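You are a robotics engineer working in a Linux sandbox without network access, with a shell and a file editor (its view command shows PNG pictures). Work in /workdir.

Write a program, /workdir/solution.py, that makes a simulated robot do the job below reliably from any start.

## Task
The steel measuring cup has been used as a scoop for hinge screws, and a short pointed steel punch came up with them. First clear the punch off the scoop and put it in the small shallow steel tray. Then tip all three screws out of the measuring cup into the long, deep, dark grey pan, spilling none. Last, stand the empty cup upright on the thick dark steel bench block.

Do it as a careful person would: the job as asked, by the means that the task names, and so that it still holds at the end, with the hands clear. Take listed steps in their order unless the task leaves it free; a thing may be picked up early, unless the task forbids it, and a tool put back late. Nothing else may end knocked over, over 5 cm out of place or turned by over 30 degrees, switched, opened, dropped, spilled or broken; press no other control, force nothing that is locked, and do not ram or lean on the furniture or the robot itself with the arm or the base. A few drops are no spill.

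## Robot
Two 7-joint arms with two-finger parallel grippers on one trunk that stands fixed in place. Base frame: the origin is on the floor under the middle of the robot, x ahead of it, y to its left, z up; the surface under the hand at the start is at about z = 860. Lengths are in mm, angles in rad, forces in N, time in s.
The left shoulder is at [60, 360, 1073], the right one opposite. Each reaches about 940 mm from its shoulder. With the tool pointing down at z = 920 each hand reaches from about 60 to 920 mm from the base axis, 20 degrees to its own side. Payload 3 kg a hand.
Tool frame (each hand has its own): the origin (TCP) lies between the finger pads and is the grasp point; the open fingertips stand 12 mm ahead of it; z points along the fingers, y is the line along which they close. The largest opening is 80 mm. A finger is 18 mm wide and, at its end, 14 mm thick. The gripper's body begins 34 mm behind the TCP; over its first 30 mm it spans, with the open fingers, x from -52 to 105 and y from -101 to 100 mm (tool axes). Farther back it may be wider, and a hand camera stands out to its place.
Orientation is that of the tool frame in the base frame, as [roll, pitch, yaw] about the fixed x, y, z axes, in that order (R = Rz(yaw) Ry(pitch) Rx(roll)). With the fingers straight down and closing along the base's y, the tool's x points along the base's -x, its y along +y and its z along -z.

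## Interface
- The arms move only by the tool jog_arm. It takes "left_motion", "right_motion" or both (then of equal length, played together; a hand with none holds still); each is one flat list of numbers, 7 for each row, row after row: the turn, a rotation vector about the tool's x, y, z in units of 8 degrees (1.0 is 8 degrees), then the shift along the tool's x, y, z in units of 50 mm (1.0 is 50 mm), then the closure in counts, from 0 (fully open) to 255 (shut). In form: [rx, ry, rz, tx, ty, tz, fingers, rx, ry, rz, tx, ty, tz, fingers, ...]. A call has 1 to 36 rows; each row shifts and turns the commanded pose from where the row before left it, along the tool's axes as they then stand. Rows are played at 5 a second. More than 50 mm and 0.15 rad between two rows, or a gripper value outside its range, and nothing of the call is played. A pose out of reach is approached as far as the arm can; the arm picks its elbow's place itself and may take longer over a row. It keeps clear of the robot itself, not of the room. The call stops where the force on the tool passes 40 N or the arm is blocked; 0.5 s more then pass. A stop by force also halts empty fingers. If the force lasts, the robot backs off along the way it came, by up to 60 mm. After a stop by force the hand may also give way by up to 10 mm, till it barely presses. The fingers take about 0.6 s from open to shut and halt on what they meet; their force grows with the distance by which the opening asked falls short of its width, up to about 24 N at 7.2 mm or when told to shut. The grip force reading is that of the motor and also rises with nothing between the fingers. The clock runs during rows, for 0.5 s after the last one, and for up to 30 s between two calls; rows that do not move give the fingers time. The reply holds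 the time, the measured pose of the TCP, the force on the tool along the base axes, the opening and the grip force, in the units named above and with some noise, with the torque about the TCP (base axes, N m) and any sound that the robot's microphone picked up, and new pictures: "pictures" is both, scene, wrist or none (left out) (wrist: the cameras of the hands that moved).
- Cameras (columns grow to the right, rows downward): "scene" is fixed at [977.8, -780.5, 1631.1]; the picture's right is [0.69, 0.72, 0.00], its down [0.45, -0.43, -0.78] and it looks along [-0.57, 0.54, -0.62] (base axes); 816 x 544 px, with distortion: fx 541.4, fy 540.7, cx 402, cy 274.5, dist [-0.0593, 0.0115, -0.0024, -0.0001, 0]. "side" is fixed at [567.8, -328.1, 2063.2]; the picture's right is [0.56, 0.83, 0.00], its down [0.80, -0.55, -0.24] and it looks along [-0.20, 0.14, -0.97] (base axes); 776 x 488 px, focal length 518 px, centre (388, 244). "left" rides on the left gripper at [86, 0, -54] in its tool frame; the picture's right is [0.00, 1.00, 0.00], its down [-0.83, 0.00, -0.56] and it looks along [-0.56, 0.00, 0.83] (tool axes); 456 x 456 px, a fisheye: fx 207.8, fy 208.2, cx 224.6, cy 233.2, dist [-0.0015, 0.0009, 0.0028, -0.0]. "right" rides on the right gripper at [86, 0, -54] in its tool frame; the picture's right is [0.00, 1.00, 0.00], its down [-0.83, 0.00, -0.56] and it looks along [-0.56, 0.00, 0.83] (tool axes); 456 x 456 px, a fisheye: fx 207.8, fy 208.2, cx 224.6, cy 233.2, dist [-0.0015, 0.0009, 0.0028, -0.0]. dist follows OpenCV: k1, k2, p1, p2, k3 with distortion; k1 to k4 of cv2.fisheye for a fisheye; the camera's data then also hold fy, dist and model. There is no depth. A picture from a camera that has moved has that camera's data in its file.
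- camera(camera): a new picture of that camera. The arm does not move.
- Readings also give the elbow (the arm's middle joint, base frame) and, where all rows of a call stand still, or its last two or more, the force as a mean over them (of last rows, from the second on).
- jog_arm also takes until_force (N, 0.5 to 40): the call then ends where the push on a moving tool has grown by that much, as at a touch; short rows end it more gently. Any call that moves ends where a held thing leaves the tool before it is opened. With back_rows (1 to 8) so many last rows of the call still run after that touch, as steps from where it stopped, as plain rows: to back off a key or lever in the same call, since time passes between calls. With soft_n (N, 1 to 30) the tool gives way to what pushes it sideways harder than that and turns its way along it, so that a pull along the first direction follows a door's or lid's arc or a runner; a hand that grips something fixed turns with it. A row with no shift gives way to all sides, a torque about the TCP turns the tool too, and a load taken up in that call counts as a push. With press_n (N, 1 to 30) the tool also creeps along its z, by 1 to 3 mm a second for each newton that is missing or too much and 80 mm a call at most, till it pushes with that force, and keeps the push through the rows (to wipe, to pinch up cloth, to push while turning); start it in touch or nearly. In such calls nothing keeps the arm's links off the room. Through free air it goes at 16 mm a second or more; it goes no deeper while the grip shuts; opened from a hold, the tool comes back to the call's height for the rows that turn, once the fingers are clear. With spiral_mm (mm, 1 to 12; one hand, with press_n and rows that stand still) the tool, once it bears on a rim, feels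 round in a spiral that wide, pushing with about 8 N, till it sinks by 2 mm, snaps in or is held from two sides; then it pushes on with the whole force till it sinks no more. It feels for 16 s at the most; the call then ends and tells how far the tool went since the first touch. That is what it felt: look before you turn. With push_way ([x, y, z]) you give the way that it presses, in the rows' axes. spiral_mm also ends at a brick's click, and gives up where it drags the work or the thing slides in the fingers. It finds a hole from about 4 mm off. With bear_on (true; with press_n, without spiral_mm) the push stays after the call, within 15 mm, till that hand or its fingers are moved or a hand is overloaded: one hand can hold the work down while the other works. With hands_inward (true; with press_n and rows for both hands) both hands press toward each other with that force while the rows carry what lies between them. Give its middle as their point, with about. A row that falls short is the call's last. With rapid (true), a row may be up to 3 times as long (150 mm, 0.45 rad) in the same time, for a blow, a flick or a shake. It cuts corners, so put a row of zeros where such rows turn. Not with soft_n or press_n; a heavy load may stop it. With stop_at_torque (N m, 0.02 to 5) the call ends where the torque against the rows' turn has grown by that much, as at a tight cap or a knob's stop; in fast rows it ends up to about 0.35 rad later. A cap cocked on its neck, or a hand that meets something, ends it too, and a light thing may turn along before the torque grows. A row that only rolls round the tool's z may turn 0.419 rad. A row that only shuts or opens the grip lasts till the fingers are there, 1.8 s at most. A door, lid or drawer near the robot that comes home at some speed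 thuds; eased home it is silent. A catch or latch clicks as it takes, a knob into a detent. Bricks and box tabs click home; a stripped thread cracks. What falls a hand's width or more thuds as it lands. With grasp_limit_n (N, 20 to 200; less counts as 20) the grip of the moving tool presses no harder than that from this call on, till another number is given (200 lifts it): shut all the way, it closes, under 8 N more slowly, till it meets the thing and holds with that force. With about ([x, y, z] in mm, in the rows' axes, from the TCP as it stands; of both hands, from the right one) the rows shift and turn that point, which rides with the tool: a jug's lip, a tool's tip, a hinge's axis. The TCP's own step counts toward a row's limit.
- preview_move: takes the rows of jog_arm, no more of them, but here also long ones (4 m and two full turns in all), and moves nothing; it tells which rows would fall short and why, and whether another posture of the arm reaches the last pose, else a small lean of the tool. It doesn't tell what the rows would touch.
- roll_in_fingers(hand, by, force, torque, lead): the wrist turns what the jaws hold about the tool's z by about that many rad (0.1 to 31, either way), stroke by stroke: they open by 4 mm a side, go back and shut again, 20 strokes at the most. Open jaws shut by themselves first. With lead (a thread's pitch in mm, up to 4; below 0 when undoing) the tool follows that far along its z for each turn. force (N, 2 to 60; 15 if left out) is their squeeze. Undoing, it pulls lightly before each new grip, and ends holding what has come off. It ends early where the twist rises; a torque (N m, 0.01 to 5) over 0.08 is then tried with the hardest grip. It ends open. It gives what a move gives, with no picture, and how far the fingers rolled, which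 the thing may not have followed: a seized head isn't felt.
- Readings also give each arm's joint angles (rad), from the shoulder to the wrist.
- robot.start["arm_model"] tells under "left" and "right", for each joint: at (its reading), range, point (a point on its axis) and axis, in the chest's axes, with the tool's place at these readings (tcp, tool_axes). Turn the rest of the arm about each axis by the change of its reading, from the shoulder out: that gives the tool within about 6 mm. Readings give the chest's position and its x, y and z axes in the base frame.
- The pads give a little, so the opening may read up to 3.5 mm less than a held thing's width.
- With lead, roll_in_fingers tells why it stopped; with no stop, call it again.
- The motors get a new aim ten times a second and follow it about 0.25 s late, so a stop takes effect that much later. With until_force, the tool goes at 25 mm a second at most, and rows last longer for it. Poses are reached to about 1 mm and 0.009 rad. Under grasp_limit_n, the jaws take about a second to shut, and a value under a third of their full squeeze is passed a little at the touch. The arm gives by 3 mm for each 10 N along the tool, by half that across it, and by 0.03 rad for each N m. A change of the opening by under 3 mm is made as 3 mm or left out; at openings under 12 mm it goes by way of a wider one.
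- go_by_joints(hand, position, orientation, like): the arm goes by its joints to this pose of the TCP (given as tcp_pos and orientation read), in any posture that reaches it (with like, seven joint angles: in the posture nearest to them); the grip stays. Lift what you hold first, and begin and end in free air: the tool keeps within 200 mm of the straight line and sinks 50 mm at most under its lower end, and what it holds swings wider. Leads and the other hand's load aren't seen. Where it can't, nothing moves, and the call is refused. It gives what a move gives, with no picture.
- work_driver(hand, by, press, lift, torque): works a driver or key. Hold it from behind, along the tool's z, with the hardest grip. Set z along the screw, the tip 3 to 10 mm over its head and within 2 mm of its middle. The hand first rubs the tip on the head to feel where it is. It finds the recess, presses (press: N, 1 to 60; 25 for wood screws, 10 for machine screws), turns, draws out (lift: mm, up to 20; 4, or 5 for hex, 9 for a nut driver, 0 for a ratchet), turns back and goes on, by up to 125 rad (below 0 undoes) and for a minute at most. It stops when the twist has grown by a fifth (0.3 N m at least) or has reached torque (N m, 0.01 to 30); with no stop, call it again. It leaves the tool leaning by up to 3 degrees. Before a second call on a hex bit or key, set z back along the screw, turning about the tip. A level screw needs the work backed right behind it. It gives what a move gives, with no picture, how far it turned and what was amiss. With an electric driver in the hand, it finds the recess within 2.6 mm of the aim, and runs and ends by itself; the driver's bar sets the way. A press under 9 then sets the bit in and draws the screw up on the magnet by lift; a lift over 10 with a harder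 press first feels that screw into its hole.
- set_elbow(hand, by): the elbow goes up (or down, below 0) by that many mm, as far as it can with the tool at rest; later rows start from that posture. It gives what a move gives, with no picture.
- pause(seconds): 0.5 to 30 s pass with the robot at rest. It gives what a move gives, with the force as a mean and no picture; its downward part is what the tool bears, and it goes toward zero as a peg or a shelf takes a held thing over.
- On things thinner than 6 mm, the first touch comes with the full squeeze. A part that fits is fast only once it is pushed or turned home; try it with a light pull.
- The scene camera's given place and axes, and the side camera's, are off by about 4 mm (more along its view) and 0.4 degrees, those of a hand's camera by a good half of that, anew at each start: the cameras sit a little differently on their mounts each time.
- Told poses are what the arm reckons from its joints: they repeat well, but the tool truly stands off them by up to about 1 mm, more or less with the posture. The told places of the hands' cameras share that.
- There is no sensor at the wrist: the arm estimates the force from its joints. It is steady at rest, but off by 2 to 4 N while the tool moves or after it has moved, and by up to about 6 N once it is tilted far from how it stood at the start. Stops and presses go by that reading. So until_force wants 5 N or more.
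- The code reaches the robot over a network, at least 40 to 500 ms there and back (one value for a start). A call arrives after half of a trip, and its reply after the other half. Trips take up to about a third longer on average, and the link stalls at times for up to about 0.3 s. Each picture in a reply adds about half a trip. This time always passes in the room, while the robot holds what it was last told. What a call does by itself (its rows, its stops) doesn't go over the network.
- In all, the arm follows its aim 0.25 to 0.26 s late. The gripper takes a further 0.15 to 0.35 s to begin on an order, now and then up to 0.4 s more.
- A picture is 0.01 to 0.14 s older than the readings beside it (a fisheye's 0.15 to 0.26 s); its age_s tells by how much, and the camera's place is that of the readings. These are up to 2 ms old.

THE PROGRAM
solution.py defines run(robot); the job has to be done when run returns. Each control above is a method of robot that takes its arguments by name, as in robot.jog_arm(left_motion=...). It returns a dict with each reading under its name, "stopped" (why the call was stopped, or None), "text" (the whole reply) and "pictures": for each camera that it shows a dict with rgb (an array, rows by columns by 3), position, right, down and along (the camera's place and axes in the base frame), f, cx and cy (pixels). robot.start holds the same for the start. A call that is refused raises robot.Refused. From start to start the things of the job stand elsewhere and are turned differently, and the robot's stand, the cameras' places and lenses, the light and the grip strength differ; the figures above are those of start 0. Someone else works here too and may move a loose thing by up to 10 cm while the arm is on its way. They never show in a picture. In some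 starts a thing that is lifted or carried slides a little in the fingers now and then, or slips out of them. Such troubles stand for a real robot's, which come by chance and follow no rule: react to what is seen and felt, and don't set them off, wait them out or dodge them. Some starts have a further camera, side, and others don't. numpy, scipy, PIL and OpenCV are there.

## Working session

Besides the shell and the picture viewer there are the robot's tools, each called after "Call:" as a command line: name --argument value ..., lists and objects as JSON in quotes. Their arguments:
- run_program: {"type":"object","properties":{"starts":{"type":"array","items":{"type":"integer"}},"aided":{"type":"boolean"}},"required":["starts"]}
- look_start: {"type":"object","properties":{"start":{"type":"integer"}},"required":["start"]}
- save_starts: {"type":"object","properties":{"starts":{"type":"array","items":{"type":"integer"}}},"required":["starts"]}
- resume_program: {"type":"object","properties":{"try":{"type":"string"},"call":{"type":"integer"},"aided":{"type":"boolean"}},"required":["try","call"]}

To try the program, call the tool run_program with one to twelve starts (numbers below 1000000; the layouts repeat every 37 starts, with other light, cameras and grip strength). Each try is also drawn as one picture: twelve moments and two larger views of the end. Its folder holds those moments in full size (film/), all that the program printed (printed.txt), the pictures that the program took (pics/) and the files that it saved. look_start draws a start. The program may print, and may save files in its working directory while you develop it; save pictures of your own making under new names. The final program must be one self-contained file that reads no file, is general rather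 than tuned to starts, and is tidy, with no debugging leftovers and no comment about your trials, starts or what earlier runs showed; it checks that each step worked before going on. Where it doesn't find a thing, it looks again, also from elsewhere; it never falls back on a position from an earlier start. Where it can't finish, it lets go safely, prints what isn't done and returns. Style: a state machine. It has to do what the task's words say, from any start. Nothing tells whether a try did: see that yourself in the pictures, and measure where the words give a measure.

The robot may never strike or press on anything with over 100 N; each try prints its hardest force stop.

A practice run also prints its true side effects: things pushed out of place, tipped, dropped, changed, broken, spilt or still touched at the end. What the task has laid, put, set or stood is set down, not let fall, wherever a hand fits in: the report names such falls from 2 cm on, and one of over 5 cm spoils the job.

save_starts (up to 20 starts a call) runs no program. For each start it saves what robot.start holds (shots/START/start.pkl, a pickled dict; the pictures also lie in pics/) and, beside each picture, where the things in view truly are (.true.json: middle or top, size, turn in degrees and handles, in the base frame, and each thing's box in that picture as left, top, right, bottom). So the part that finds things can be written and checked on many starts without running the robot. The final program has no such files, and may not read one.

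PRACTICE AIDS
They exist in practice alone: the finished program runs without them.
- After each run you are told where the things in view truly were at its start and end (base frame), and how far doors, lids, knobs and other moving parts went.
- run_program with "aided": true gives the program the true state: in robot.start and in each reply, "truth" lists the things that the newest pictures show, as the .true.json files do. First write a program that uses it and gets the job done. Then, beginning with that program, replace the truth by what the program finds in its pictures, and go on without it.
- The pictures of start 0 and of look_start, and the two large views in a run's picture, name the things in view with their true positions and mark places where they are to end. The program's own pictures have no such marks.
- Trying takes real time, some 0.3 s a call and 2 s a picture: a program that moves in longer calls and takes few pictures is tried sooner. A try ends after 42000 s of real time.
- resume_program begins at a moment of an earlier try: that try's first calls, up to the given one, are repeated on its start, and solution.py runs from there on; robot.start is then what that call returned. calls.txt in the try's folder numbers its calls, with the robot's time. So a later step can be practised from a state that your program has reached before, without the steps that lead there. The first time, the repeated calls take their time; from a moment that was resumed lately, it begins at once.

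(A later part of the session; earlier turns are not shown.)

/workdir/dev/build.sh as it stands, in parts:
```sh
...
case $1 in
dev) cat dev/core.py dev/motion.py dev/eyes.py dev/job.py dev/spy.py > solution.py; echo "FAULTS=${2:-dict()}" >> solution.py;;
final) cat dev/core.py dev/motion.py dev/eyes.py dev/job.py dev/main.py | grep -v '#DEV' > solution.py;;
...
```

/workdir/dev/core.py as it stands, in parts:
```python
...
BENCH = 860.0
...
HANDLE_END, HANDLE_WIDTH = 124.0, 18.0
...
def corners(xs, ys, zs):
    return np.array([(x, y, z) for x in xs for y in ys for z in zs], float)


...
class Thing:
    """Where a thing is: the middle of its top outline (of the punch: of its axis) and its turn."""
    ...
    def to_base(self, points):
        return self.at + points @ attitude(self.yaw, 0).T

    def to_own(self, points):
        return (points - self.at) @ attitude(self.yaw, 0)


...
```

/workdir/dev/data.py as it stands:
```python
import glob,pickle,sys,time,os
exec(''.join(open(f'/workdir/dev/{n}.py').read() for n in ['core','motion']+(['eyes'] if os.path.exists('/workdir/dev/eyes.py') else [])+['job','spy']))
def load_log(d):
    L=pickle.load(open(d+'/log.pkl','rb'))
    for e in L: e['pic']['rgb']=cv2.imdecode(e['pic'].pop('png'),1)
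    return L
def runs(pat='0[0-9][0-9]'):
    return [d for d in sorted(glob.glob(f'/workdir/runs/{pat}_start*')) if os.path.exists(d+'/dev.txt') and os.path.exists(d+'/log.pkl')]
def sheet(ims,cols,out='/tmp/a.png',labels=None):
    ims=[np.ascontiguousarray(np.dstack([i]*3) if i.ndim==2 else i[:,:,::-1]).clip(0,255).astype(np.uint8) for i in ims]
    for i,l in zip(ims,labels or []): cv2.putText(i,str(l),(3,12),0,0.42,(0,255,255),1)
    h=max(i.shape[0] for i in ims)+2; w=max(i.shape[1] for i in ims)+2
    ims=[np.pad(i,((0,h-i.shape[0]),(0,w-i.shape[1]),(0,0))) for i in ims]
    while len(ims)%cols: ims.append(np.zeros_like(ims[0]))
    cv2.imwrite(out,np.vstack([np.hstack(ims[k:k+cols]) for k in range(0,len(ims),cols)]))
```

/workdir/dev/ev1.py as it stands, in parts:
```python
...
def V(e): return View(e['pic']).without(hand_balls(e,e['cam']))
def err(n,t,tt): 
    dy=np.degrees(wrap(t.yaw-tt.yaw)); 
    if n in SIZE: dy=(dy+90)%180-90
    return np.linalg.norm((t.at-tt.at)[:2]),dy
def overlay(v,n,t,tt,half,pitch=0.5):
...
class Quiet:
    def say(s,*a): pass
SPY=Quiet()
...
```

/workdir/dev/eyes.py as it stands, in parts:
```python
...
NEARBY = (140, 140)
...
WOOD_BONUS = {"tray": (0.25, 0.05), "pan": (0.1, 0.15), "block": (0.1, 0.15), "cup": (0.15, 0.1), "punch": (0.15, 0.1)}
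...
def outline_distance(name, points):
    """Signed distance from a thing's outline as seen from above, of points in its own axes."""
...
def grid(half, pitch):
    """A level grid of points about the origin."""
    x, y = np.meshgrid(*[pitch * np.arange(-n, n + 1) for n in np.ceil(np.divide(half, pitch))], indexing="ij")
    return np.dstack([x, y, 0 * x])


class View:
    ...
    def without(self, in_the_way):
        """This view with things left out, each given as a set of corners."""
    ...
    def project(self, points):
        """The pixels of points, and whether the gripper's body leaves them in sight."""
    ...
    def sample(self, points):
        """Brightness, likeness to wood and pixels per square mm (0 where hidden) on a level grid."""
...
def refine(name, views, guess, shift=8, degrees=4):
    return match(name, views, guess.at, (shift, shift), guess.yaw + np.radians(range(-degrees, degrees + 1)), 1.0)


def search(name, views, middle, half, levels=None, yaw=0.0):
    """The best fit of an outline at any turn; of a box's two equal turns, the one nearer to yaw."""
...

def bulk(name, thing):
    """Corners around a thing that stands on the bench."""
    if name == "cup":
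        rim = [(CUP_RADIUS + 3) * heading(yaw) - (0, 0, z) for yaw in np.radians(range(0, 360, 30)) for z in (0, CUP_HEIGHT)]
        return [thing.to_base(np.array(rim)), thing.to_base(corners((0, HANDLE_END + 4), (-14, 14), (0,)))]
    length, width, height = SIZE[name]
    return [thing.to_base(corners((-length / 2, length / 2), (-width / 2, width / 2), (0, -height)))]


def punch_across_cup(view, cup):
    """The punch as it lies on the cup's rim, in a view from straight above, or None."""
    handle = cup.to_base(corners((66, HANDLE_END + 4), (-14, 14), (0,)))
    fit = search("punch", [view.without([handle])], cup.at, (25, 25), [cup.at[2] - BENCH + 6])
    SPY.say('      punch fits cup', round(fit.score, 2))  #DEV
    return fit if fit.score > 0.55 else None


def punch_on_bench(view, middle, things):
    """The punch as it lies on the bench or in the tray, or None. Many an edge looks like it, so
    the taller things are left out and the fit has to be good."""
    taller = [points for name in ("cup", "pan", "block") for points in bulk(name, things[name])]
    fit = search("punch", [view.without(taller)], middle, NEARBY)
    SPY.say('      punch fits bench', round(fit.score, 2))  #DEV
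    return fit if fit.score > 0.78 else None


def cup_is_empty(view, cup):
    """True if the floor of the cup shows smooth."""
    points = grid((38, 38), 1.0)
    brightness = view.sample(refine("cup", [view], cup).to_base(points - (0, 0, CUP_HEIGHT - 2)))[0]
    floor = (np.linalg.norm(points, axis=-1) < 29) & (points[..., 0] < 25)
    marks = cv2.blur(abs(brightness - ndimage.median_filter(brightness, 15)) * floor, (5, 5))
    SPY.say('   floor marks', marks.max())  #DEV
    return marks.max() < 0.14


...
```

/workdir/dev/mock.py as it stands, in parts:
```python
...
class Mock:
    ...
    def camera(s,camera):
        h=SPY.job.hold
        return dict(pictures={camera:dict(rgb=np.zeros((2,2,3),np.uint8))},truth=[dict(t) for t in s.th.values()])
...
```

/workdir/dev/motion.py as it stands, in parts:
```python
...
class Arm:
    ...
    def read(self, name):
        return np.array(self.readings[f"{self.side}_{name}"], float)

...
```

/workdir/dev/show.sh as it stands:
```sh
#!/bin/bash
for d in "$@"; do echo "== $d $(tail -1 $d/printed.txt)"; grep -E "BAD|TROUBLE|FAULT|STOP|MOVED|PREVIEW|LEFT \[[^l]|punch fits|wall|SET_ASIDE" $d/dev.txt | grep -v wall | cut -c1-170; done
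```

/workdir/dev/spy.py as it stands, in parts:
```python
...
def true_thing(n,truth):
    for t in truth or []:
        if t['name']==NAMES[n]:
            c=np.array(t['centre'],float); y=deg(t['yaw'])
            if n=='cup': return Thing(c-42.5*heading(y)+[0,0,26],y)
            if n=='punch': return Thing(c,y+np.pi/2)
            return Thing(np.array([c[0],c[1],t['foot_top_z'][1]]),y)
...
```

```bash
cd /workdir; dev/show.sh runs/015_start2{3,6,7}; grep -vE "track|inhand" runs/015_start28/dev.txt | cut -c1-150 | head -70;  grep -vE "track|inhand" runs/015_start24/dev.txt | cut -c1-190 | tail -32
```

```text
== runs/015_start23 The job is done.
  32.9       punch fits cup 0.67
  51.9    FAULT drop [378.6 218.1 975.1]
  55.2    TROUBLE dropped
  62.9       punch fits cup 0.36
  62.9       punch fits bench 0.65
  69.6       punch fits cup 0.38
  69.6       punch fits bench 0.69
  73.5       punch fits bench 0.76
  77.0       punch fits bench 0.57
  81.0       punch fits bench 0.72
  88.2       punch fits bench 0.74
  92.3       punch fits bench 0.96
  92.3    BAD punch [0.2 4.1 1. ] 179 score 0.96
  99.3    BAD punch [0.2 0.1 1. ] -180 score 0.78
 103.2    BAD punch [0.2 0.1 1. ] -180 score 0.81
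 110.9    FAULT shift tray [-74.1  21.4   0. ]
 140.7    BAD punch [ 3.5 -0.4  0.5] 180 score 0.80
 160.1    FAULT shift pan [ 22.2 -40.3   0. ]
 195.1    FAULT shift block [68.8  6.1  0. ]
== runs/015_start26 The job is done.
  39.6       punch fits cup 0.75
  65.5    FAULT drop [403.5 225.  975.6]
  69.5    TROUBLE dropped
  79.5       punch fits cup 0.35
  79.5       punch fits bench 0.83
  98.9    FAULT shift tray [-42.1  50.8   0. ]
 150.7    FAULT shift pan [ 71.5 -35.3   0. ]
 188.4    FAULT shift block [29.  80.6  0. ]
== runs/015_start27 The job is done.
  41.2       punch fits cup 0.7
  66.5    FAULT drop [390.1 223.6 976.5]
  70.0    TROUBLE dropped
  80.0       punch fits cup 0.47
  80.0       punch fits bench 0.65
  88.4       punch fits cup 0.37
  88.4       punch fits bench 0.73
  93.1       punch fits bench 0.76
  97.6       punch fits bench 0.72
 102.4       punch fits bench 0.64
 108.0       punch fits bench 0.73
 112.8       punch fits bench 0.87
 112.8    BAD punch [3.3 3.2 1. ] -179 score 0.87
 118.8    BAD punch [-0.7  4.2  1. ] -176 score 0.78
 123.2    BAD punch [-0.7  5.2  1. ] -179 score 0.76
 132.5    FAULT shift tray [-52.3  59.6   0. ]
 165.5    BAD punch [4.5 3.6 0.5] 180 score 0.72
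 191.4    FAULT shift pan [71.2 -6.   0. ]
 200.4    BAD pan [ 9.2 -1.   0. ] 1 score 0.65
 205.1    BAD pan [ 9.2 -1.   0. ] 1 score 0.65
 226.0    FAULT shift block [ 46.4 -36.6   0. ]
   0.0 SURVEY
  22.2    wall 728.0
  22.2    err block [ 0. -1.  0.] 1 score 1.03
  22.2    err cup [2.  0.5 0. ] 0 score 0.83
  22.2    err pan [ 8. -1.  0.] 0 score 0.91
  22.2    err tray [ 2. -1.  0.] -1 score 0.85
  22.2 TAKE_PUNCH
  39.9    err cup [1.  0.5 0. ] 0 score 0.86
  44.8       punch fits cup 0.68
  44.8    err punch [-2.  2.  0.] 0 score 0.68
  44.8    ends [359.8 301.4]
  49.1    err cup [-3.   0.5  0. ] -2 score 0.68
  56.5    err cup [-3.   0.5  0. ] -2 score 0.68
  68.4 LAY_PUNCH
  71.4    FAULT drop [443.7 221.3 975.5]
  73.2    heard thud
  75.2    TROUBLE dropped
  77.0 TAKE_PUNCH
  80.8    LEFT [look cup] centre punch [452.0, 197.0, 867.0] 59.0 tilt 90
  80.8    err cup [-1.   0.5  0. ] -1 score 0.94
  86.1       punch fits cup 0.36
  86.1       punch fits bench 0.65
  90.8    err cup [-1.   1.5  0. ] -1 score 0.97
  95.8       punch fits cup 0.35
  95.8       punch fits bench 0.68
 101.0       punch fits bench 0.74
 106.0       punch fits bench 0.89
 106.0    BAD punch [-213.4   81.3    1. ] -59 score 0.89
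 106.0    ends [383.8 454.5]
 106.0    plan left  cost 95.7 rank inf [ 2. 50. 40.  0.  0.  0.  4.  0.] [-30.  30.  90.  33.] -25.0
 106.0    plan left  cost 92.7 rank inf [ 1. 50. 40.  0.  0.  0.  2.  0.] [-30. -60. 270. 270.] 33.0
 106.0    TROUBLE the left arm has no way there
 106.0 CHANGE_ARMS
 111.1 TAKE_PUNCH
 118.8       punch fits bench 0.57
 118.8    plan right  cost 119.5 rank inf [  1.   0.   0.   0.   0.   0. 118.   0.] [-60. -45. 330. 330.] 25.0
 118.8    plan right  cost 51.3 rank inf [ 1.  0.  0.  0.  0.  0.  0. 50.] [-60. -45. 330. 330.] 25.0
 123.8       punch fits bench 0.83
 123.8    BAD punch [-217.4   64.3    1. ] -59 score 0.83
 123.8    ends [378.6 445.8]
 132.6    BAD punch [-217.4   64.3    1. ] -59 score 0.83
 137.9    BAD punch [-217.4   64.3    1. ] -59 score 0.83
 146.8    TROUBLE the fingers did not close on the punch properly
 146.8 TAKE_PUNCH
 154.8    LEFT [spot punch] centre punch [452.0, 197.0, 867.0] 59.0 tilt 90
 154.8       punch fits bench 0.61
 154.8    plan right  cost 75.0 rank 75.0 [ 1.  0.  0.  0.  0.  0. 45. 29.] [-60. -30.   0.   0.] 25.0
 154.8    PREVIEW right hand would fall short: row 3, 4 (row 3: the arm would meet the other arm; short by 15.0 mm and 0.017 rad; no clear posture rea
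 154.8    plan right  cost 59.9 rank inf [ 0.  0.  0.  0.  0.  0.  0. 60.] [-60. -60. 300. 300.] 25.0
 160.5       punch fits bench 0.87
 160.5    BAD punch [-219.4  -58.7    1. ] -59 score 0.87
 160.5    ends [337.6 376. ]
 160.5    plan right  cost 149.5 rank inf [  3.   0.   0.   0. 137.   0.   0.   9.] [-60. 105. 270. 213.] -25.0
 160.5    plan right  cost 148.6 rank inf [  3.   0.   0.   0. 137.   0.   0.   9.] [-60. 105. 270. 270.] -25.0
 160.5    TROUBLE the right arm has no way there
 160.5 CHANGE_ARMS
 168.9 TAKE_PUNCH
 173.7       punch fits bench 0.57
 178.5       punch fits bench 0.84
 178.5    BAD punch [-240.4  -12.7    1. ] 121 score 0.84
 178.5    ends [417.3 369.2]
 178.5    plan left  cost 41.3 rank 48.5 [ 2.  0. 40.  0.  0.  0.  0.  0.] [ -30.  -60.  270. -147.] 25.0
 184.8    BAD punch [-240.4  -12.7    1. ] 121 score 0.84
 196.6    TROUBLE the punch is not to be seen
 196.6 TAKE_PUNCH
 202.0       punch fits bench 0.72
 206.8       punch fits bench 0.8
 206.8    BAD punch [-247.4  -75.7    1. ] 121 score 0.80
 206.8    ends [393.7 362.6]
 206.8    plan left  cost 91.8 rank inf [ 2. 50. 40.  0.  0.  0.  0.  0.] [-90. -90. 270.  33.] -25.0
 133.9       punch fits cup 0.39
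 133.9       punch fits bench 0.65
 138.3    err cup [0.  3.5 0. ] 0 score 0.95
 142.3       punch fits cup 0.36
 142.3       punch fits bench 0.72
 147.0       punch fits bench 0.73
 151.4       punch fits bench 0.68
 156.3       punch fits bench 0.74
 162.7       punch fits bench 0.83
 162.7    err punch [-6.6 -1.5  1. ] 1 score 0.83
 162.7    ends [262.5 180.1]
 169.4    err punch [-1.6  1.5  1. ] -1 score 0.71
 173.8    err punch [4.4 3.5 1. ] 0 score 0.71
 177.2    STOP [look punch] stopped in row 6 (left hand): the force on the tool passed its limit at 48 N (the readings are from after the stop); the [509.6, 54.7, 885.5] 32.1
 177.2    TROUBLE the left hand did not arrive (stopped in row 6 (left hand): the force on the tool passed its limit at 48 N (the readings are from after the stop); the commanded pose is now
 177.2 TAKE_PUNCH
 182.2    MOVED [look cup] measuring cup [446.0, 144.0, 886.0] 90.0 -> [440.0, 148.0, 886.0] 89.0 tilt 0
 182.2    err cup [0.7 3.5 0. ] 0 score 0.96
 186.1       punch fits cup 0.36
 186.1       punch fits bench 0.67
 190.4    err cup [0.7 3.5 0. ] 0 score 1.00
 194.4       punch fits cup 0.39
 194.4       punch fits bench 0.68
 199.1       punch fits bench 0.76
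 203.6       punch fits bench 0.71
 208.4       punch fits bench 0.8
 208.4    err punch [-3.6 -2.5  1. ] -2 score 0.80
 208.4    ends [261.1 174.9]
 213.9    err punch [-5.6  0.5  1. ] 0 score 0.71
 218.4    err punch [2.4 2.5 1. ] 0 score 0.72
 221.8    TROUBLE the left hand did not arrive (it fell short)
 221.8 FINISH
```

```bash
cd /workdir; cat > /tmp/p5.py <<'E'
exec(open('/workdir/dev/ev1.py').read())
ims=[];lab=[]
for d in runs('015'):
    L=load_log(d)
    es=[e for e in L if e['tag']=='spot punch'][1:]
    for k,e in enumerate(es[:8]):
        tt=true_thing('punch',e['truth']); th={n:Thing(**t) for n,t in e['things'].items() if t}
        v=V(e).without([p for n in ("cup","pan","block") for p in bulk(n,th[n])]); mid=e['pic']['position']
        f=search("punch",[v],mid,NEARBY)
        bad=tt is None or err('punch',f,tt)[0]>15
        r=tt and max(refine('punch',[v],tt,10,6).score,refine('punch',[v],Thing(tt.at,tt.yaw+np.pi),10,6).score)
        print(d[-8:],k,'fit',round(f.score,2),'FALSE' if bad else 'ok','true',r and round(r,2))
        if (k in(0,2) and tt) : ims.append(overlay(v,'punch',f,tt,85,0.7)); lab.append(f'{d[-7:]} {k} true {r:.2f}')
        if bad and f.score>0.75: ims.append(overlay(v,'punch',None,f,85,0.7)); lab.append(f'{d[-7:]} {k} FALSE {f.score:.2f}')
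sheet(ims[:18],6,labels=lab)
E
python /tmp/p5.py
```

```text
_start23 0 fit 0.65 FALSE true 0.65
_start23 1 fit 0.68 ok true 0.69
_start23 2 fit 0.76 ok true 0.77
_start23 3 fit 0.57 FALSE true 0.55
_start23 4 fit 0.72 ok true 0.87
_start23 5 fit 0.74 ok true 0.77
_start23 6 fit 0.96 ok true 0.96
_start24 0 fit 0.63 ok true 0.63
_start24 1 fit 0.73 ok true 0.72
_start24 2 fit 0.71 ok true 0.71
_start24 3 fit 0.75 FALSE true 0.67
_start24 4 fit 0.73 ok true 0.73
_start24 5 fit 0.88 ok true 0.89
_start24 6 fit 0.66 ok true 0.66
_start24 7 fit 0.72 ok true 0.72
_start26 0 fit 0.83 ok true 0.84
_start27 0 fit 0.66 ok true 0.67
_start27 1 fit 0.67 FALSE true 0.74
_start27 2 fit 0.76 ok true 0.76
_start27 3 fit 0.72 ok true 0.72
_start27 4 fit 0.64 FALSE true 0.44
_start27 5 fit 0.73 ok true 0.73
_start27 6 fit 0.87 ok true 0.87
_start28 0 fit 0.68 FALSE true 0.63
_start28 1 fit 0.68 FALSE true 0.68
_start28 2 fit 0.74 ok true 0.76
_start28 3 fit 0.88 FALSE true 0.49
_start28 4 fit 0.57 FALSE true 0.34
_start28 5 fit 0.83 FALSE true 0.57
_start28 6 fit 0.6 FALSE true 0.45
_start28 7 fit 0.87 FALSE true 0.55
```

View /tmp/a.png

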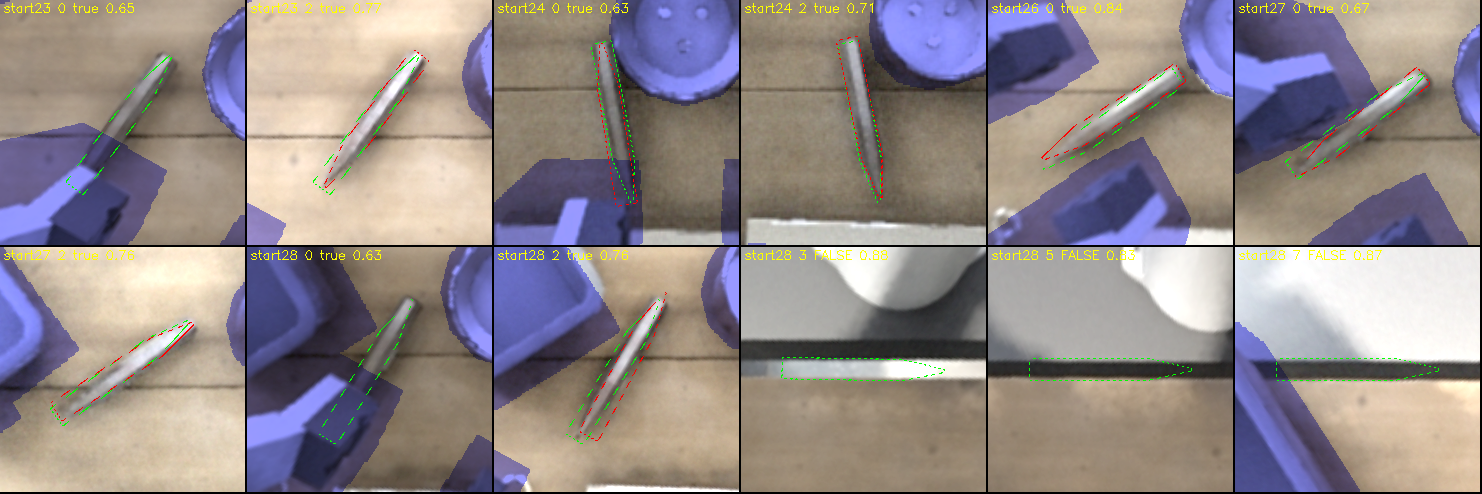

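```bash
cd /workdir; cat > /tmp/p6.py <<'E'
exec(open('/workdir/dev/ev1.py').read())
data=[]
for d in runs('01[45]'):
    L=load_log(d)
    es=[e for e in L if e['tag']=='spot punch'][1:]
    for k,e in enumerate(es[:8] if '015' in d else es[1:3]):
        tt=true_thing('punch',e['truth']); th={n:Thing(**t) for n,t in e['things'].items() if t}
        v=V(e).without([p for n in ("cup","pan","block") for p in bulk(n,th[n])]); mid=e['pic']['position']
        data.append((d,k,v,mid,tt))
for b in [(0.5,0.3),(0.8,0.5),(0.6,0.6)]:
    WOOD_BONUS['punch']=b; ok=[];bad=[]
    for d,k,v,mid,tt in data:
        f=search("punch",[v],mid,NEARBY); s=f.score/(1+sum(b))
        (bad if tt is None or err('punch',f,tt)[0]>15 else ok).append(round(s,2))
    print(b,'ok',sorted(ok),'\n   bad',sorted(bad))
E
python /tmp/p6.py
```

```text
(0.5, 0.3) ok [0.43, 0.46, 0.47, 0.49, 0.5, 0.52, 0.52, 0.54, 0.54, 0.54, 0.55, 0.56, 0.56, 0.57, 0.57, 0.59, 0.6, 0.6, 0.64, 0.64, 0.65, 0.66, 0.7, 0.71, 0.77] 
   bad [0.33, 0.36, 0.39, 0.4, 0.45, 0.45, 0.45, 0.47, 0.48, 0.51, 0.51, 0.53, 0.53, 0.54, 0.54, 0.61]
(0.8, 0.5) ok [0.42, 0.43, 0.43, 0.46, 0.48, 0.49, 0.51, 0.51, 0.53, 0.53, 0.54, 0.54, 0.55, 0.55, 0.55, 0.57, 0.58, 0.62, 0.63, 0.64, 0.65, 0.66, 0.67, 0.7, 0.71, 0.76] 
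   bad [0.31, 0.33, 0.38, 0.45, 0.45, 0.46, 0.47, 0.47, 0.48, 0.49, 0.5, 0.52, 0.52, 0.53, 0.56]
(0.6, 0.6) ok [0.42, 0.45, 0.46, 0.46, 0.48, 0.49, 0.5, 0.51, 0.52, 0.52, 0.53, 0.53, 0.53, 0.54, 0.55, 0.6, 0.6, 0.61, 0.61, 0.62, 0.63, 0.67, 0.71, 0.74] 
   bad [0.34, 0.36, 0.38, 0.4, 0.45, 0.45, 0.46, 0.47, 0.47, 0.47, 0.5, 0.51, 0.52, 0.55, 0.56, 0.57, 0.62]
```

```bash
cd /workdir; cat > /tmp/p6.py <<'E'
exec(open('/workdir/dev/ev1.py').read())
data=[]
def disk(n): return cv2.getStructuringElement(cv2.MORPH_ELLIPSE,(n,n))
def among(v,k,d,t):
    broad = cv2.morphologyEx(np.uint8(v.image[..., 1] < t), cv2.MORPH_OPEN, disk(k))
    w=copy(v); w.image=v.image.copy(); w.image[...,2]*=1-cv2.dilate(broad,disk(d)); return w
for d in runs('01[45]'):
    L=load_log(d)
    es=[e for e in L if e['tag']=='spot punch'][1:]
    for k,e in enumerate(es[:8] if '015' in d else es[1:3]):
        tt=true_thing('punch',e['truth']); th={n:Thing(**t) for n,t in e['things'].items() if t}
        v=V(e); mid=e['pic']['position']
        data.append((d,k,v,mid,tt))
ims=[];lab=[]
for b in [(21,5,0),(21,9,0),(25,7,0.2)]:
    ok=[];bad=[]
    for d,k,v,mid,tt in data:
        w=among(v,*b)
        f=search("punch",[w],mid,NEARBY); s=f.score
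        isbad=tt is None or err('punch',f,tt)[0]>15
        (bad if isbad else ok).append(round(s,2))
        if isbad and s>0.6 and b==(21,9,0): ims.append(overlay(w,'punch',None,f,85,0.7)); lab.append(f'{d[-7:]} {k} FALSE {f.score:.2f}')
    print(b,'ok',sorted(ok),'\n   bad',sorted(bad))
if ims: sheet(ims[:12],6,labels=lab)
E
python /tmp/p6.py
```

```text
(21, 5, 0) ok [0.55, 0.56, 0.66, 0.66, 0.71, 0.72, 0.73, 0.73, 0.74, 0.74, 0.76, 0.76, 0.82, 0.83, 0.87, 0.88, 0.96] 
   bad [0.47, 0.47, 0.48, 0.49, 0.49, 0.5, 0.53, 0.54, 0.58, 0.62, 0.63, 0.63, 0.64, 0.64, 0.65, 0.65, 0.65, 0.67, 0.68, 0.69, 0.69, 0.69, 0.71, 0.72]
(21, 9, 0) ok [0.5, 0.55, 0.56, 0.65, 0.65, 0.71, 0.72, 0.73, 0.73, 0.74, 0.74, 0.76, 0.76, 0.82, 0.84, 0.87, 0.88, 0.96] 
   bad [0.44, 0.44, 0.46, 0.46, 0.47, 0.49, 0.53, 0.58, 0.62, 0.62, 0.63, 0.63, 0.63, 0.64, 0.64, 0.65, 0.67, 0.67, 0.68, 0.68, 0.69, 0.7, 0.71]
(25, 7, 0.2) ok [0.5, 0.55, 0.66, 0.66, 0.71, 0.72, 0.73, 0.73, 0.74, 0.74, 0.76, 0.76, 0.82, 0.84, 0.87, 0.88, 0.96] 
   bad [0.44, 0.44, 0.46, 0.47, 0.53, 0.54, 0.58, 0.63, 0.63, 0.63, 0.64, 0.64, 0.64, 0.65, 0.65, 0.66, 0.67, 0.67, 0.68, 0.68, 0.68, 0.69, 0.71, 0.71]
```

View /tmp/a.png

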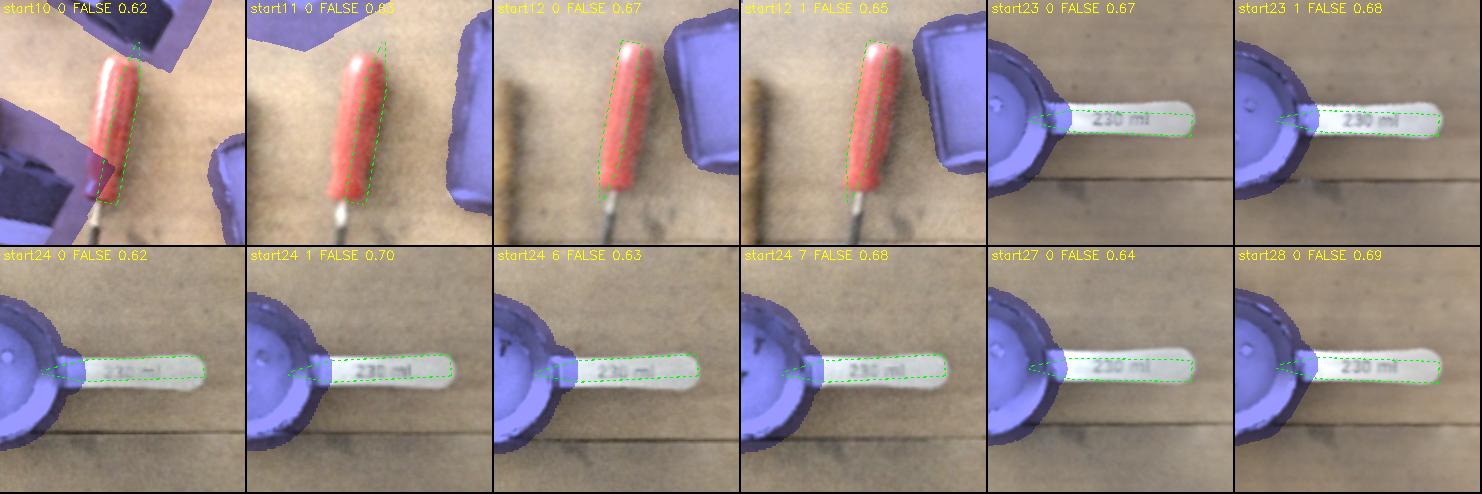

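```bash
cd /workdir; python - <<'E'
p='dev/eyes.py'; s=open(p).read()
old=s[s.index('def bulk(name'):s.index('def cup_is_empty')]
new='''def punch_across_cup(view, cup):
    """The punch as it lies on the cup's rim, in a view from straight above, or None."""
    handle = cup.to_base(corners((66, HANDLE_END + 4), (-14, 14), (0,)))
    fit = search("punch", [view.without([handle])], cup.at, (25, 25), [cup.at[2] - BENCH + 6])
    SPY.say('      punch fits cup', round(fit.score, 2))  #DEV
    return fit if fit.score > 0.55 else None


def punch_on_bench(view, middle, cup):
    """The punch as it lies on the wood near a point, or None. Many an edge looks like it, so the
    cup's handle and all that is broad or gaudy is left out."""
    view = view.without([cup.to_base(corners((0, HANDLE_END + 4), (-14, 14), (0,)))])
    wood = view.image[..., 1]
    broad = cv2.morphologyEx(np.uint8(wood < 0), cv2.MORPH_OPEN, cv2.getStructuringElement(cv2.MORPH_ELLIPSE, (21, 21)))
    view.image[ndimage.binary_dilation(broad | (wood > 2.5), iterations=4), 2] = 0
    fit = search("punch", [view], middle, NEARBY)
    SPY.say('      punch fits bench', round(fit.score, 2))  #DEV
    global LAST; LAST = fit, view  #DEV
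    return fit if fit.score > 0.62 else None


'''
s=s.replace(old,new)
open(p,'w').write(s)
E
cat > /tmp/p6.py <<'E'
exec(open('/workdir/dev/ev1.py').read())
ok=[];bad=[];ims=[];lab=[]
for d in runs('01[345]'):
    L=load_log(d)
    es=[e for e in L if e['tag']=='spot punch']
    for k,e in enumerate(es[:12] if '015' in d else es[:4]):
        tt=true_thing('punch',e['truth']); th={n:Thing(**t) for n,t in e['things'].items() if t}
        if tt and tt.at[2]>900: tt=None
        v=V(e); mid=e['pic']['position']
        punch_on_bench(v,mid,th['cup']); f,w=LAST; s=f.score
        isbad=tt is None or err('punch',f,tt)[0]>15
        (bad if isbad else ok).append(round(s,2))
        if isbad and s>0.55: ims.append(overlay(w,'punch',None,f,85,0.7)); lab.append(f'{d[-7:]} {k} FALSE {f.score:.2f}')
print('ok',sorted(ok),'\n   bad',sorted(bad))
if ims: sheet(ims[:12],6,labels=lab)
E
python /tmp/p6.py
```

```text
ok [0.5, 0.55, 0.56, 0.58, 0.58, 0.59, 0.63, 0.64, 0.64, 0.65, 0.66, 0.66, 0.66, 0.68, 0.68, 0.69, 0.69, 0.71, 0.71, 0.72, 0.72, 0.73, 0.73, 0.74, 0.74, 0.76, 0.76, 0.82, 0.84, 0.87, 0.88, 0.96] 
   bad [0.41, 0.42, 0.42, 0.43, 0.43, 0.44, 0.44, 0.45, 0.47, 0.48, 0.48, 0.49, 0.49, 0.49, 0.49, 0.49, 0.49, 0.49, 0.5, 0.5, 0.5, 0.5, 0.51, 0.52, 0.52, 0.53, 0.54, 0.55, 0.55, 0.56, 0.56, 0.59, 0.62]
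```

```bash
cd /workdir; python - <<'E'
p='dev/eyes.py'; s=open(p).read()
s=s.replace("    global LAST; LAST = fit, view  #DEV\n","").replace("fit.score > 0.62 else","fit.score > 0.63 else")
s=s.replace('''def punch_on_bench(''','''def punch_in_tray(view, expected):
    """The punch as it lies in the tray, about as expected, or None."""
    fit = refine("punch", [view], expected, 25, 15)
    SPY.say('      punch fits tray', round(fit.score, 2))  #DEV
    return fit if fit.score > 0.4 else None


def punch_on_bench(''')
open(p,'w').write(s)
E
grep -hE -B3 -A3 "lost what|thud" runs/00[89]*/dev.txt runs/012*/dev.txt | grep -E "STOP|lost|LEFT|heard" | cut -c1-260; ls runs/015_start23/pics | head -5; ls runs/015_start23
```

```text
  85.3    heard thud, thud
 100.8    heard thud
 131.6    heard thud
  89.6    heard thud, thud
  96.0    heard thud, thud
  86.2    heard thud, thud
 121.9    heard thud
 138.2    STOP [STAND_CUP] stopped in row 13 (left hand): the held thing left the tool; the commanded pose is now the measured one [ 514.3   37.9 1008.1] 17.8
 138.2    heard thud
 144.4    LEFT [look cup 0] measuring cup [498.0, -192.0, 886.0] 126.0 tilt 0
  94.1    heard thud
 101.0    heard thud, thud
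  84.1    heard thud
 145.5    heard thud
  92.2    heard thud, thud
 103.6    heard thud
  97.0    heard thud, thud
 118.0    heard thud
 118.9    heard thud
 115.4    heard thud, thud
 112.6    heard thud, thud
 119.4    heard thud
 111.0    heard thud
  65.3    LEFT [look tray 2] centre punch [705.0, -103.0, 869.0] -69.0 tilt 0
  83.6    STOP [look cup 1] stopped in row 6 (left hand): the held thing left the tool; the commanded pose is now the measured one [450.3 319.2 924.9] 17.7
  83.6    heard thud
  89.1    LEFT [look cup 0] measuring cup [451.0, 345.0, 886.0] 94.0 tilt 0
000_left.json
000_left.png
000_right.json
000_right.png
000_scene.json
calls.txt
dev.txt
film
film.png
log.pkl
pics
printed.txt
solution.py
```

```bash
cd /workdir; grep -H "left the tool" runs/*/dev.txt runs/*/printed.txt | cut -c1-220; grep -B6 -A12 "left the tool" runs/012_start7/dev.txt | cut -c1-200
```

```text
runs/009_start2/dev.txt: 138.2    STOP [STAND_CUP] stopped in row 13 (left hand): the held thing left the tool; the commanded pose is now the measured one [ 514.3   37.9 1008.1] 17.8
runs/009_start46/dev.txt:  83.5    STOP [look cup 1] stopped in row 4 (left hand): the held thing left the tool; the commanded pose is now the measured one [399.6 319.2 924.7] 17.7
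runs/009_start46/dev.txt: 103.0    STOP [look cup 1] stopped in row 4 (left hand): the held thing left the tool; the commanded pose is now the measured one [397.1 330.1 925. ] 17.7
runs/009_start48/dev.txt:  67.9    STOP [look cup 1] stopped in row 5 (left hand): the held thing left the tool; the commanded pose is now the measured one [400.3 318.9 925.1] 18.0
runs/009_start51/dev.txt:  77.8    STOP [look cup 1] stopped in row 6 (left hand): the held thing left the tool; the commanded pose is now the measured one [401.3 323.5 924.8] 17.9
runs/012_start7/dev.txt:  83.6    STOP [look cup 1] stopped in row 6 (left hand): the held thing left the tool; the commanded pose is now the measured one [450.3 319.2 924.9] 17.7
runs/007_start1/printed.txt:   STOP t=53.0 [near cup] stopped in row 3 (left hand): the held thing left the tool; the commanded pose is now the measured one [451.7, 321.0, 929.2] 0.0 80.0
runs/007_start1/printed.txt:TROUBLE the left hand did not arrive (stopped in row 3 (left hand): the held thing left the tool; the commanded pose is now the measured one)
runs/009_start2/printed.txt:STAND_CUP: the left hand did not arrive (stopped in row 13 (left hand): the held thing left the tool; the commanded pose is now the measured one)
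runs/009_start46/printed.txt:TAKE_CUP: the left hand did not arrive (stopped in row 4 (left hand): the held thing left the tool; the commanded pose is now the measured one)
runs/009_start46/printed.txt:TAKE_CUP: the left hand did not arrive (stopped in row 4 (left hand): the held thing left the tool; the commanded pose is now the measured one)
runs/009_start48/printed.txt:TAKE_CUP: the left hand did not arrive (stopped in row 5 (left hand): the held thing left the tool; the commanded pose is now the measured one)
runs/009_start51/printed.txt:TAKE_CUP: the left hand did not arrive (stopped in row 6 (left hand): the held thing left the tool; the commanded pose is now the measured one)
runs/010_start46/printed.txt:stopped in row 4 (left hand): the held thing left the tool; the commanded pose is now the measured one None
runs/012_start7/printed.txt:TAKE_CUP: the left hand did not arrive (stopped in row 6 (left hand): the held thing left the tool; the commanded pose is now the measured one)
  43.8 LAY_PUNCH
  51.2    inhand [look tray 0] punch [ 0.6  0.1 -0.4] tilt 2 dyaw 1 open 14.3 42.2
  54.8    inhand [look tray 1] punch [ 0.1  0.5 -1.4] tilt 2 dyaw 0 open 14.3 42.1
  59.1 down dz=2.0
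  65.3    LEFT [look tray 2] centre punch [705.0, -103.0, 869.0] -69.0 tilt 0
  65.3 TAKE_CUP
  83.6    STOP [look cup 1] stopped in row 6 (left hand): the held thing left the tool; the commanded pose is now the measured one [450.3 319.2 924.9] 17.7
  83.6    heard thud
  85.5 TAKE_CUP
  89.1    LEFT [look cup 0] measuring cup [451.0, 345.0, 886.0] 94.0 tilt 0
 106.0    inhand [lifted cup] cup [ 0.7 -1.6  0. ] tilt 0 dyaw 1 open 17.7 41.7
 106.0 TIP_CUP
 116.5    inhand [look pan 0] cup [ 1.  -0.7  0.1] tilt 0 dyaw 1 open 17.7 42.0
 120.9    inhand [off pan 0.0 0.0] cup [ 6.3 -0.4 37.6] tilt 45 dyaw 0 open 17.7 42.2
 123.8    inhand [off pan 19.3 16.1] cup [ 6.3 -1.  37.7] tilt 46 dyaw 1 open 17.7 42.0
 127.0    inhand [off pan -35.6 2.4] cup [ 7.  -1.1 37.9] tilt 45 dyaw 1 open 17.7 42.3
 130.3    inhand [off pan 35.7 -36.5] cup [ 6.  -1.5 37.4] tilt 45 dyaw 1 open 17.7 41.8
 134.0    inhand [off pan -1.3 70.7] cup [ 6.2 -0.1 38.1] tilt 45 dyaw 1 open 17.7 42.1
 138.3    inhand [off pan -66.4 -76.1] cup [ 6.2 -0.1 37.6] tilt 45 dyaw 1 open 17.7 42.3
```

```bash
cd /workdir; grep -n -A12 "def pinch" dev/job_v1.py; cat > /tmp/p7.py <<'E'
exec(open('/workdir/dev/ev1.py').read())
ims=[];lab=[]
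for d in runs('01[2345]'):
    L=load_log(d)
    es=[e for e in L if e['tag']=='end pan']
    if not es: continue
    e=es[-1]; pan=Thing(**e['things']['pan']); v=V(e)
    sc=[t['centre'] for t in e['truth'] if t['name']=='hinge screw']
    inpan=sum(outline_distance('pan',pan.to_own(np.array(c,float)))<0 for c in sc)
    if inpan==0: continue
    P=pan.to_base(grid((130,70),0.7)-(0,0,64))
    im=cv2.remap(v.camera['rgb'],np.float32(v.project(P)[0]),None,1).astype(float); w=v.sample(P)[2]; im[w<=0]*=(0.6,0.6,1)
    ims.append(im); lab.append(f'{d[-11:]} {inpan}')
sheet(ims,7,labels=lab)
E
python /tmp/p7.py
```

```text
198:    def pinch(self, hold, poses, width):
199-        self.arm.go(poses, pace=15)
200-        self.arm.set_opening(0)
201-        self.hold = hold
202-        if abs(self.arm.read("opening") - width) > 4:
203-            self.let_go()
204-            raise Trouble(f"the fingers did not close on the {hold.name} properly")
205-        self.arm.go(shifted(self.arm.pose, z=15), pace=10)
206-        self.arm.go(self.arm.raised(self.arm.pose, hold.carry_height), pace=20)
207-        note(f"lifted {hold.name}", self), self.arm.picture()  #DEV
208-        if not self.arm.gripping:
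209-            raise Trouble(f"the {hold.name} slipped out")
210-
```

View /tmp/a.png

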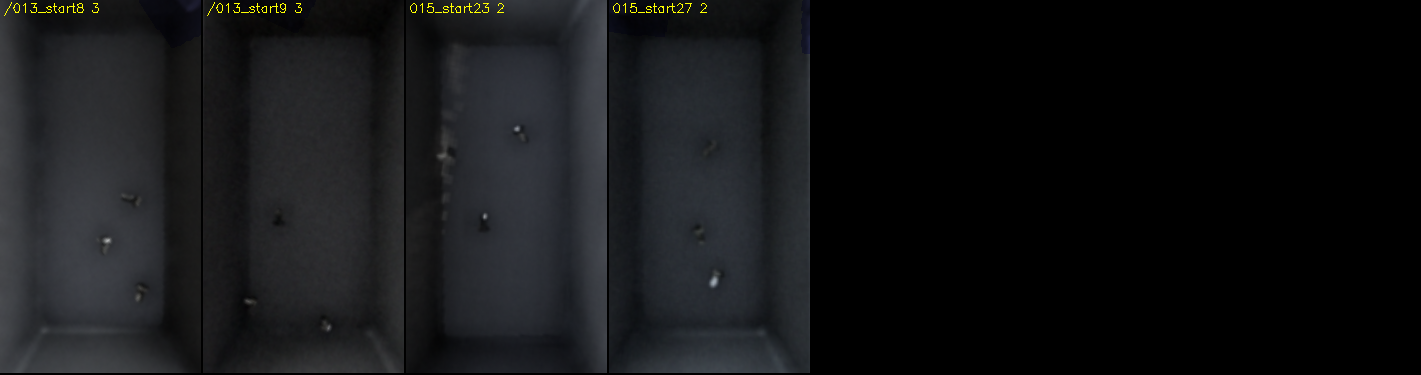

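```bash
cd /workdir; cat > /tmp/p8.py <<'E'
exec(open('/workdir/dev/ev1.py').read())
ims=[];lab=[]
for d in runs('0[01][0-9]'):
    L=load_log(d)
    es=[e for e in L if e['tag']=='end pan']
    if not es: continue
    e=es[-1]; pan=Thing(**e['things']['pan']); v=V(e)
    G=grid((125,65),1.0); P=pan.to_base(G-(0,0,64))
    b,w,den=v.sample(P)
    floor=(outline_distance('pan',G)<-12)&(den>0)
    m=cv2.blur(abs(b-ndimage.median_filter(b,15))*floor,(5,5))
    pk=(m==ndimage.maximum_filter(m,15))&(m>0.02)
    print(d[-11:],np.sort(m[pk])[::-1][:6].round(2).tolist())
    ims.append(np.hstack([m*1000,np.exp(b)*2.5]))
sheet(ims,6)
E
python /tmp/p8.py
```

```text
013_start24 [0.23000000417232513, 0.2199999988079071, 0.20999999344348907, 0.20999999344348907, 0.20000000298023224, 0.17000000178813934]
/013_start8 [0.5, 0.25999999046325684, 0.2199999988079071, 0.20999999344348907, 0.20999999344348907, 0.12999999523162842]
/013_start9 [0.6100000143051147, 0.5600000023841858, 0.5199999809265137, 0.2199999988079071, 0.20999999344348907, 0.18000000715255737]
014_start10 [0.2199999988079071, 0.17000000178813934, 0.15000000596046448, 0.14000000059604645, 0.11999999731779099, 0.10999999940395355]
014_start11 [0.27000001072883606, 0.23999999463558197, 0.20999999344348907, 0.18000000715255737, 0.17000000178813934, 0.1599999964237213]
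014_start12 [0.25999999046325684, 0.20999999344348907, 0.17000000178813934, 0.15000000596046448, 0.14000000059604645, 0.12999999523162842]
014_start13 [0.2199999988079071, 0.20000000298023224, 0.18000000715255737, 0.12999999523162842, 0.11999999731779099, 0.11999999731779099]
014_start24 [0.28999999165534973, 0.2199999988079071, 0.1599999964237213, 0.1599999964237213, 0.12999999523162842, 0.12999999523162842]
015_start23 [0.5299999713897705, 0.41999998688697815, 0.33000001311302185, 0.23000000417232513, 0.2199999988079071, 0.20000000298023224]
015_start26 [0.9599999785423279, 0.3400000035762787, 0.17000000178813934, 0.14000000059604645, 0.14000000059604645, 0.11999999731779099]
015_start27 [0.8700000047683716, 0.23999999463558197, 0.20999999344348907, 0.1899999976158142, 0.17000000178813934, 0.17000000178813934]
015_start28 [0.23999999463558197, 0.1599999964237213, 0.1599999964237213, 0.15000000596046448, 0.15000000596046448, 0.11999999731779099]
```

View /tmp/a.png

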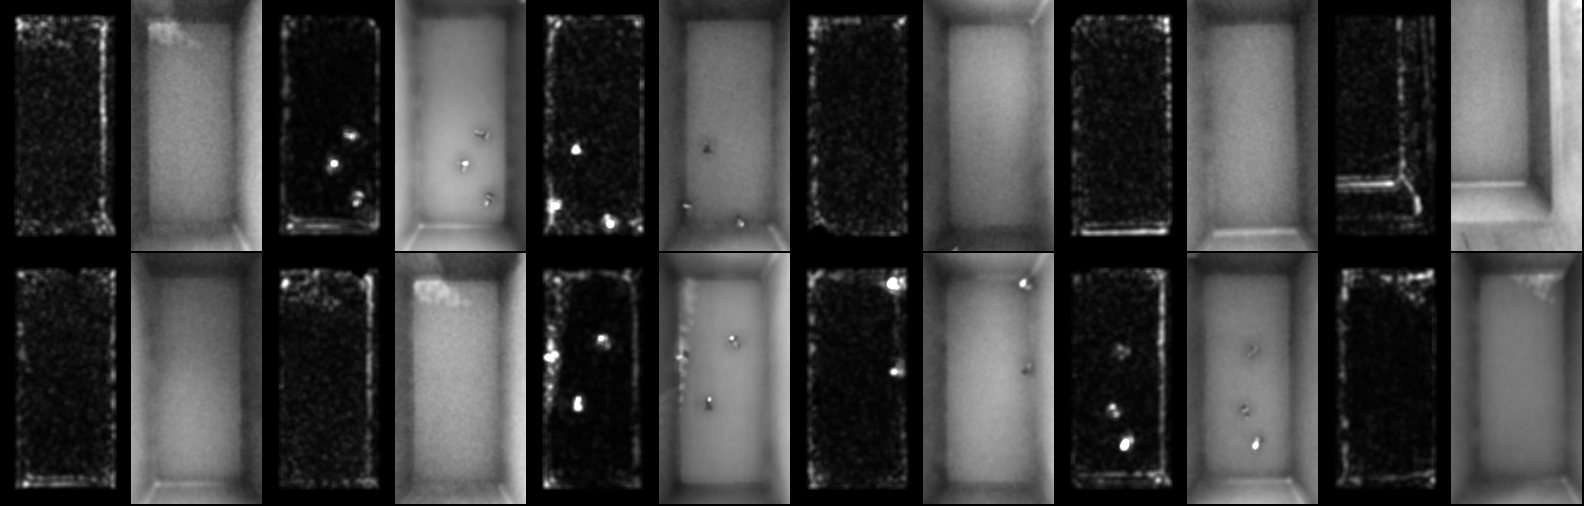

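```bash
cd /workdir; python - <<'E'
s=open('/tmp/p8.py').read()
s=s.replace("m=cv2.blur(abs(b-ndimage.median_filter(b,15))*floor,(5,5))","m=np.sqrt(np.maximum(cv2.cornerMinEigenVal(cv2.GaussianBlur(b,(0,0),1.0),9),0))*floor*3")
s=s.replace(".round(2).tolist()",".astype(float).round(2).tolist()").replace("<-12","<-14")
open('/tmp/p8.py','w').write(s)
E
python /tmp/p8.py
```

```text
013_start24 [0.31, 0.25, 0.23, 0.21, 0.19, 0.18]
/013_start8 [0.54, 0.29, 0.27, 0.2, 0.19, 0.15]
/013_start9 [0.63, 0.61, 0.48, 0.25, 0.25, 0.23]
014_start10 [0.22, 0.21, 0.19, 0.19, 0.14, 0.13]
014_start11 [0.29, 0.23, 0.22, 0.21, 0.2, 0.14]
014_start12 [0.3, 0.23, 0.1, 0.09, 0.09, 0.09]
014_start13 [0.22, 0.21, 0.2, 0.14, 0.14, 0.14]
014_start24 [0.36, 0.32, 0.19, 0.18, 0.14, 0.13]
015_start23 [0.56, 0.5, 0.49, 0.29, 0.26, 0.25]
015_start26 [0.85, 0.35, 0.22, 0.2, 0.17, 0.15]
015_start27 [0.66, 0.26, 0.25, 0.21, 0.12, 0.12]
015_start28 [0.28, 0.27, 0.18, 0.15, 0.15, 0.15]
```

```bash
cd /workdir; cat > /tmp/p9.py <<'E'
exec(open('/workdir/dev/ev1.py').read())
L=load_log('runs/012_start7'); ims=[];lab=[]
for e in L:
    if e['rd']['time_s']>85 and e['rd']['time_s']<108:
        print(e['tag'],e['pic']['position'],[t['centre'] for t in e['truth'] if t['name']=='hinge screw'])
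        v=V(e); P=np.array([450,300,863])+grid((130,130),0.6)
        im=cv2.remap(v.camera['rgb'],np.float32(v.project(P)[0]),None,1).astype(float)
        ims.append(im); ims.append(128+80*v.sample(P)[1])
sheet(ims[:6],3)
E
python /tmp/p9.py
```

```text
look cup 0 [ 450.3  296.2 1152.5] []
look cup 0 [ 451.6  348.7 1129.5] []
look cup 1 [ 450.9  348.5 1053.4] [[481.0, 310.0, 870.0], [473.0, 295.0, 868.0]]
lifted cup [ 450.4  348.7 1106.6] [[480.0, 310.0, 968.0], [472.0, 294.0, 965.0]]
```

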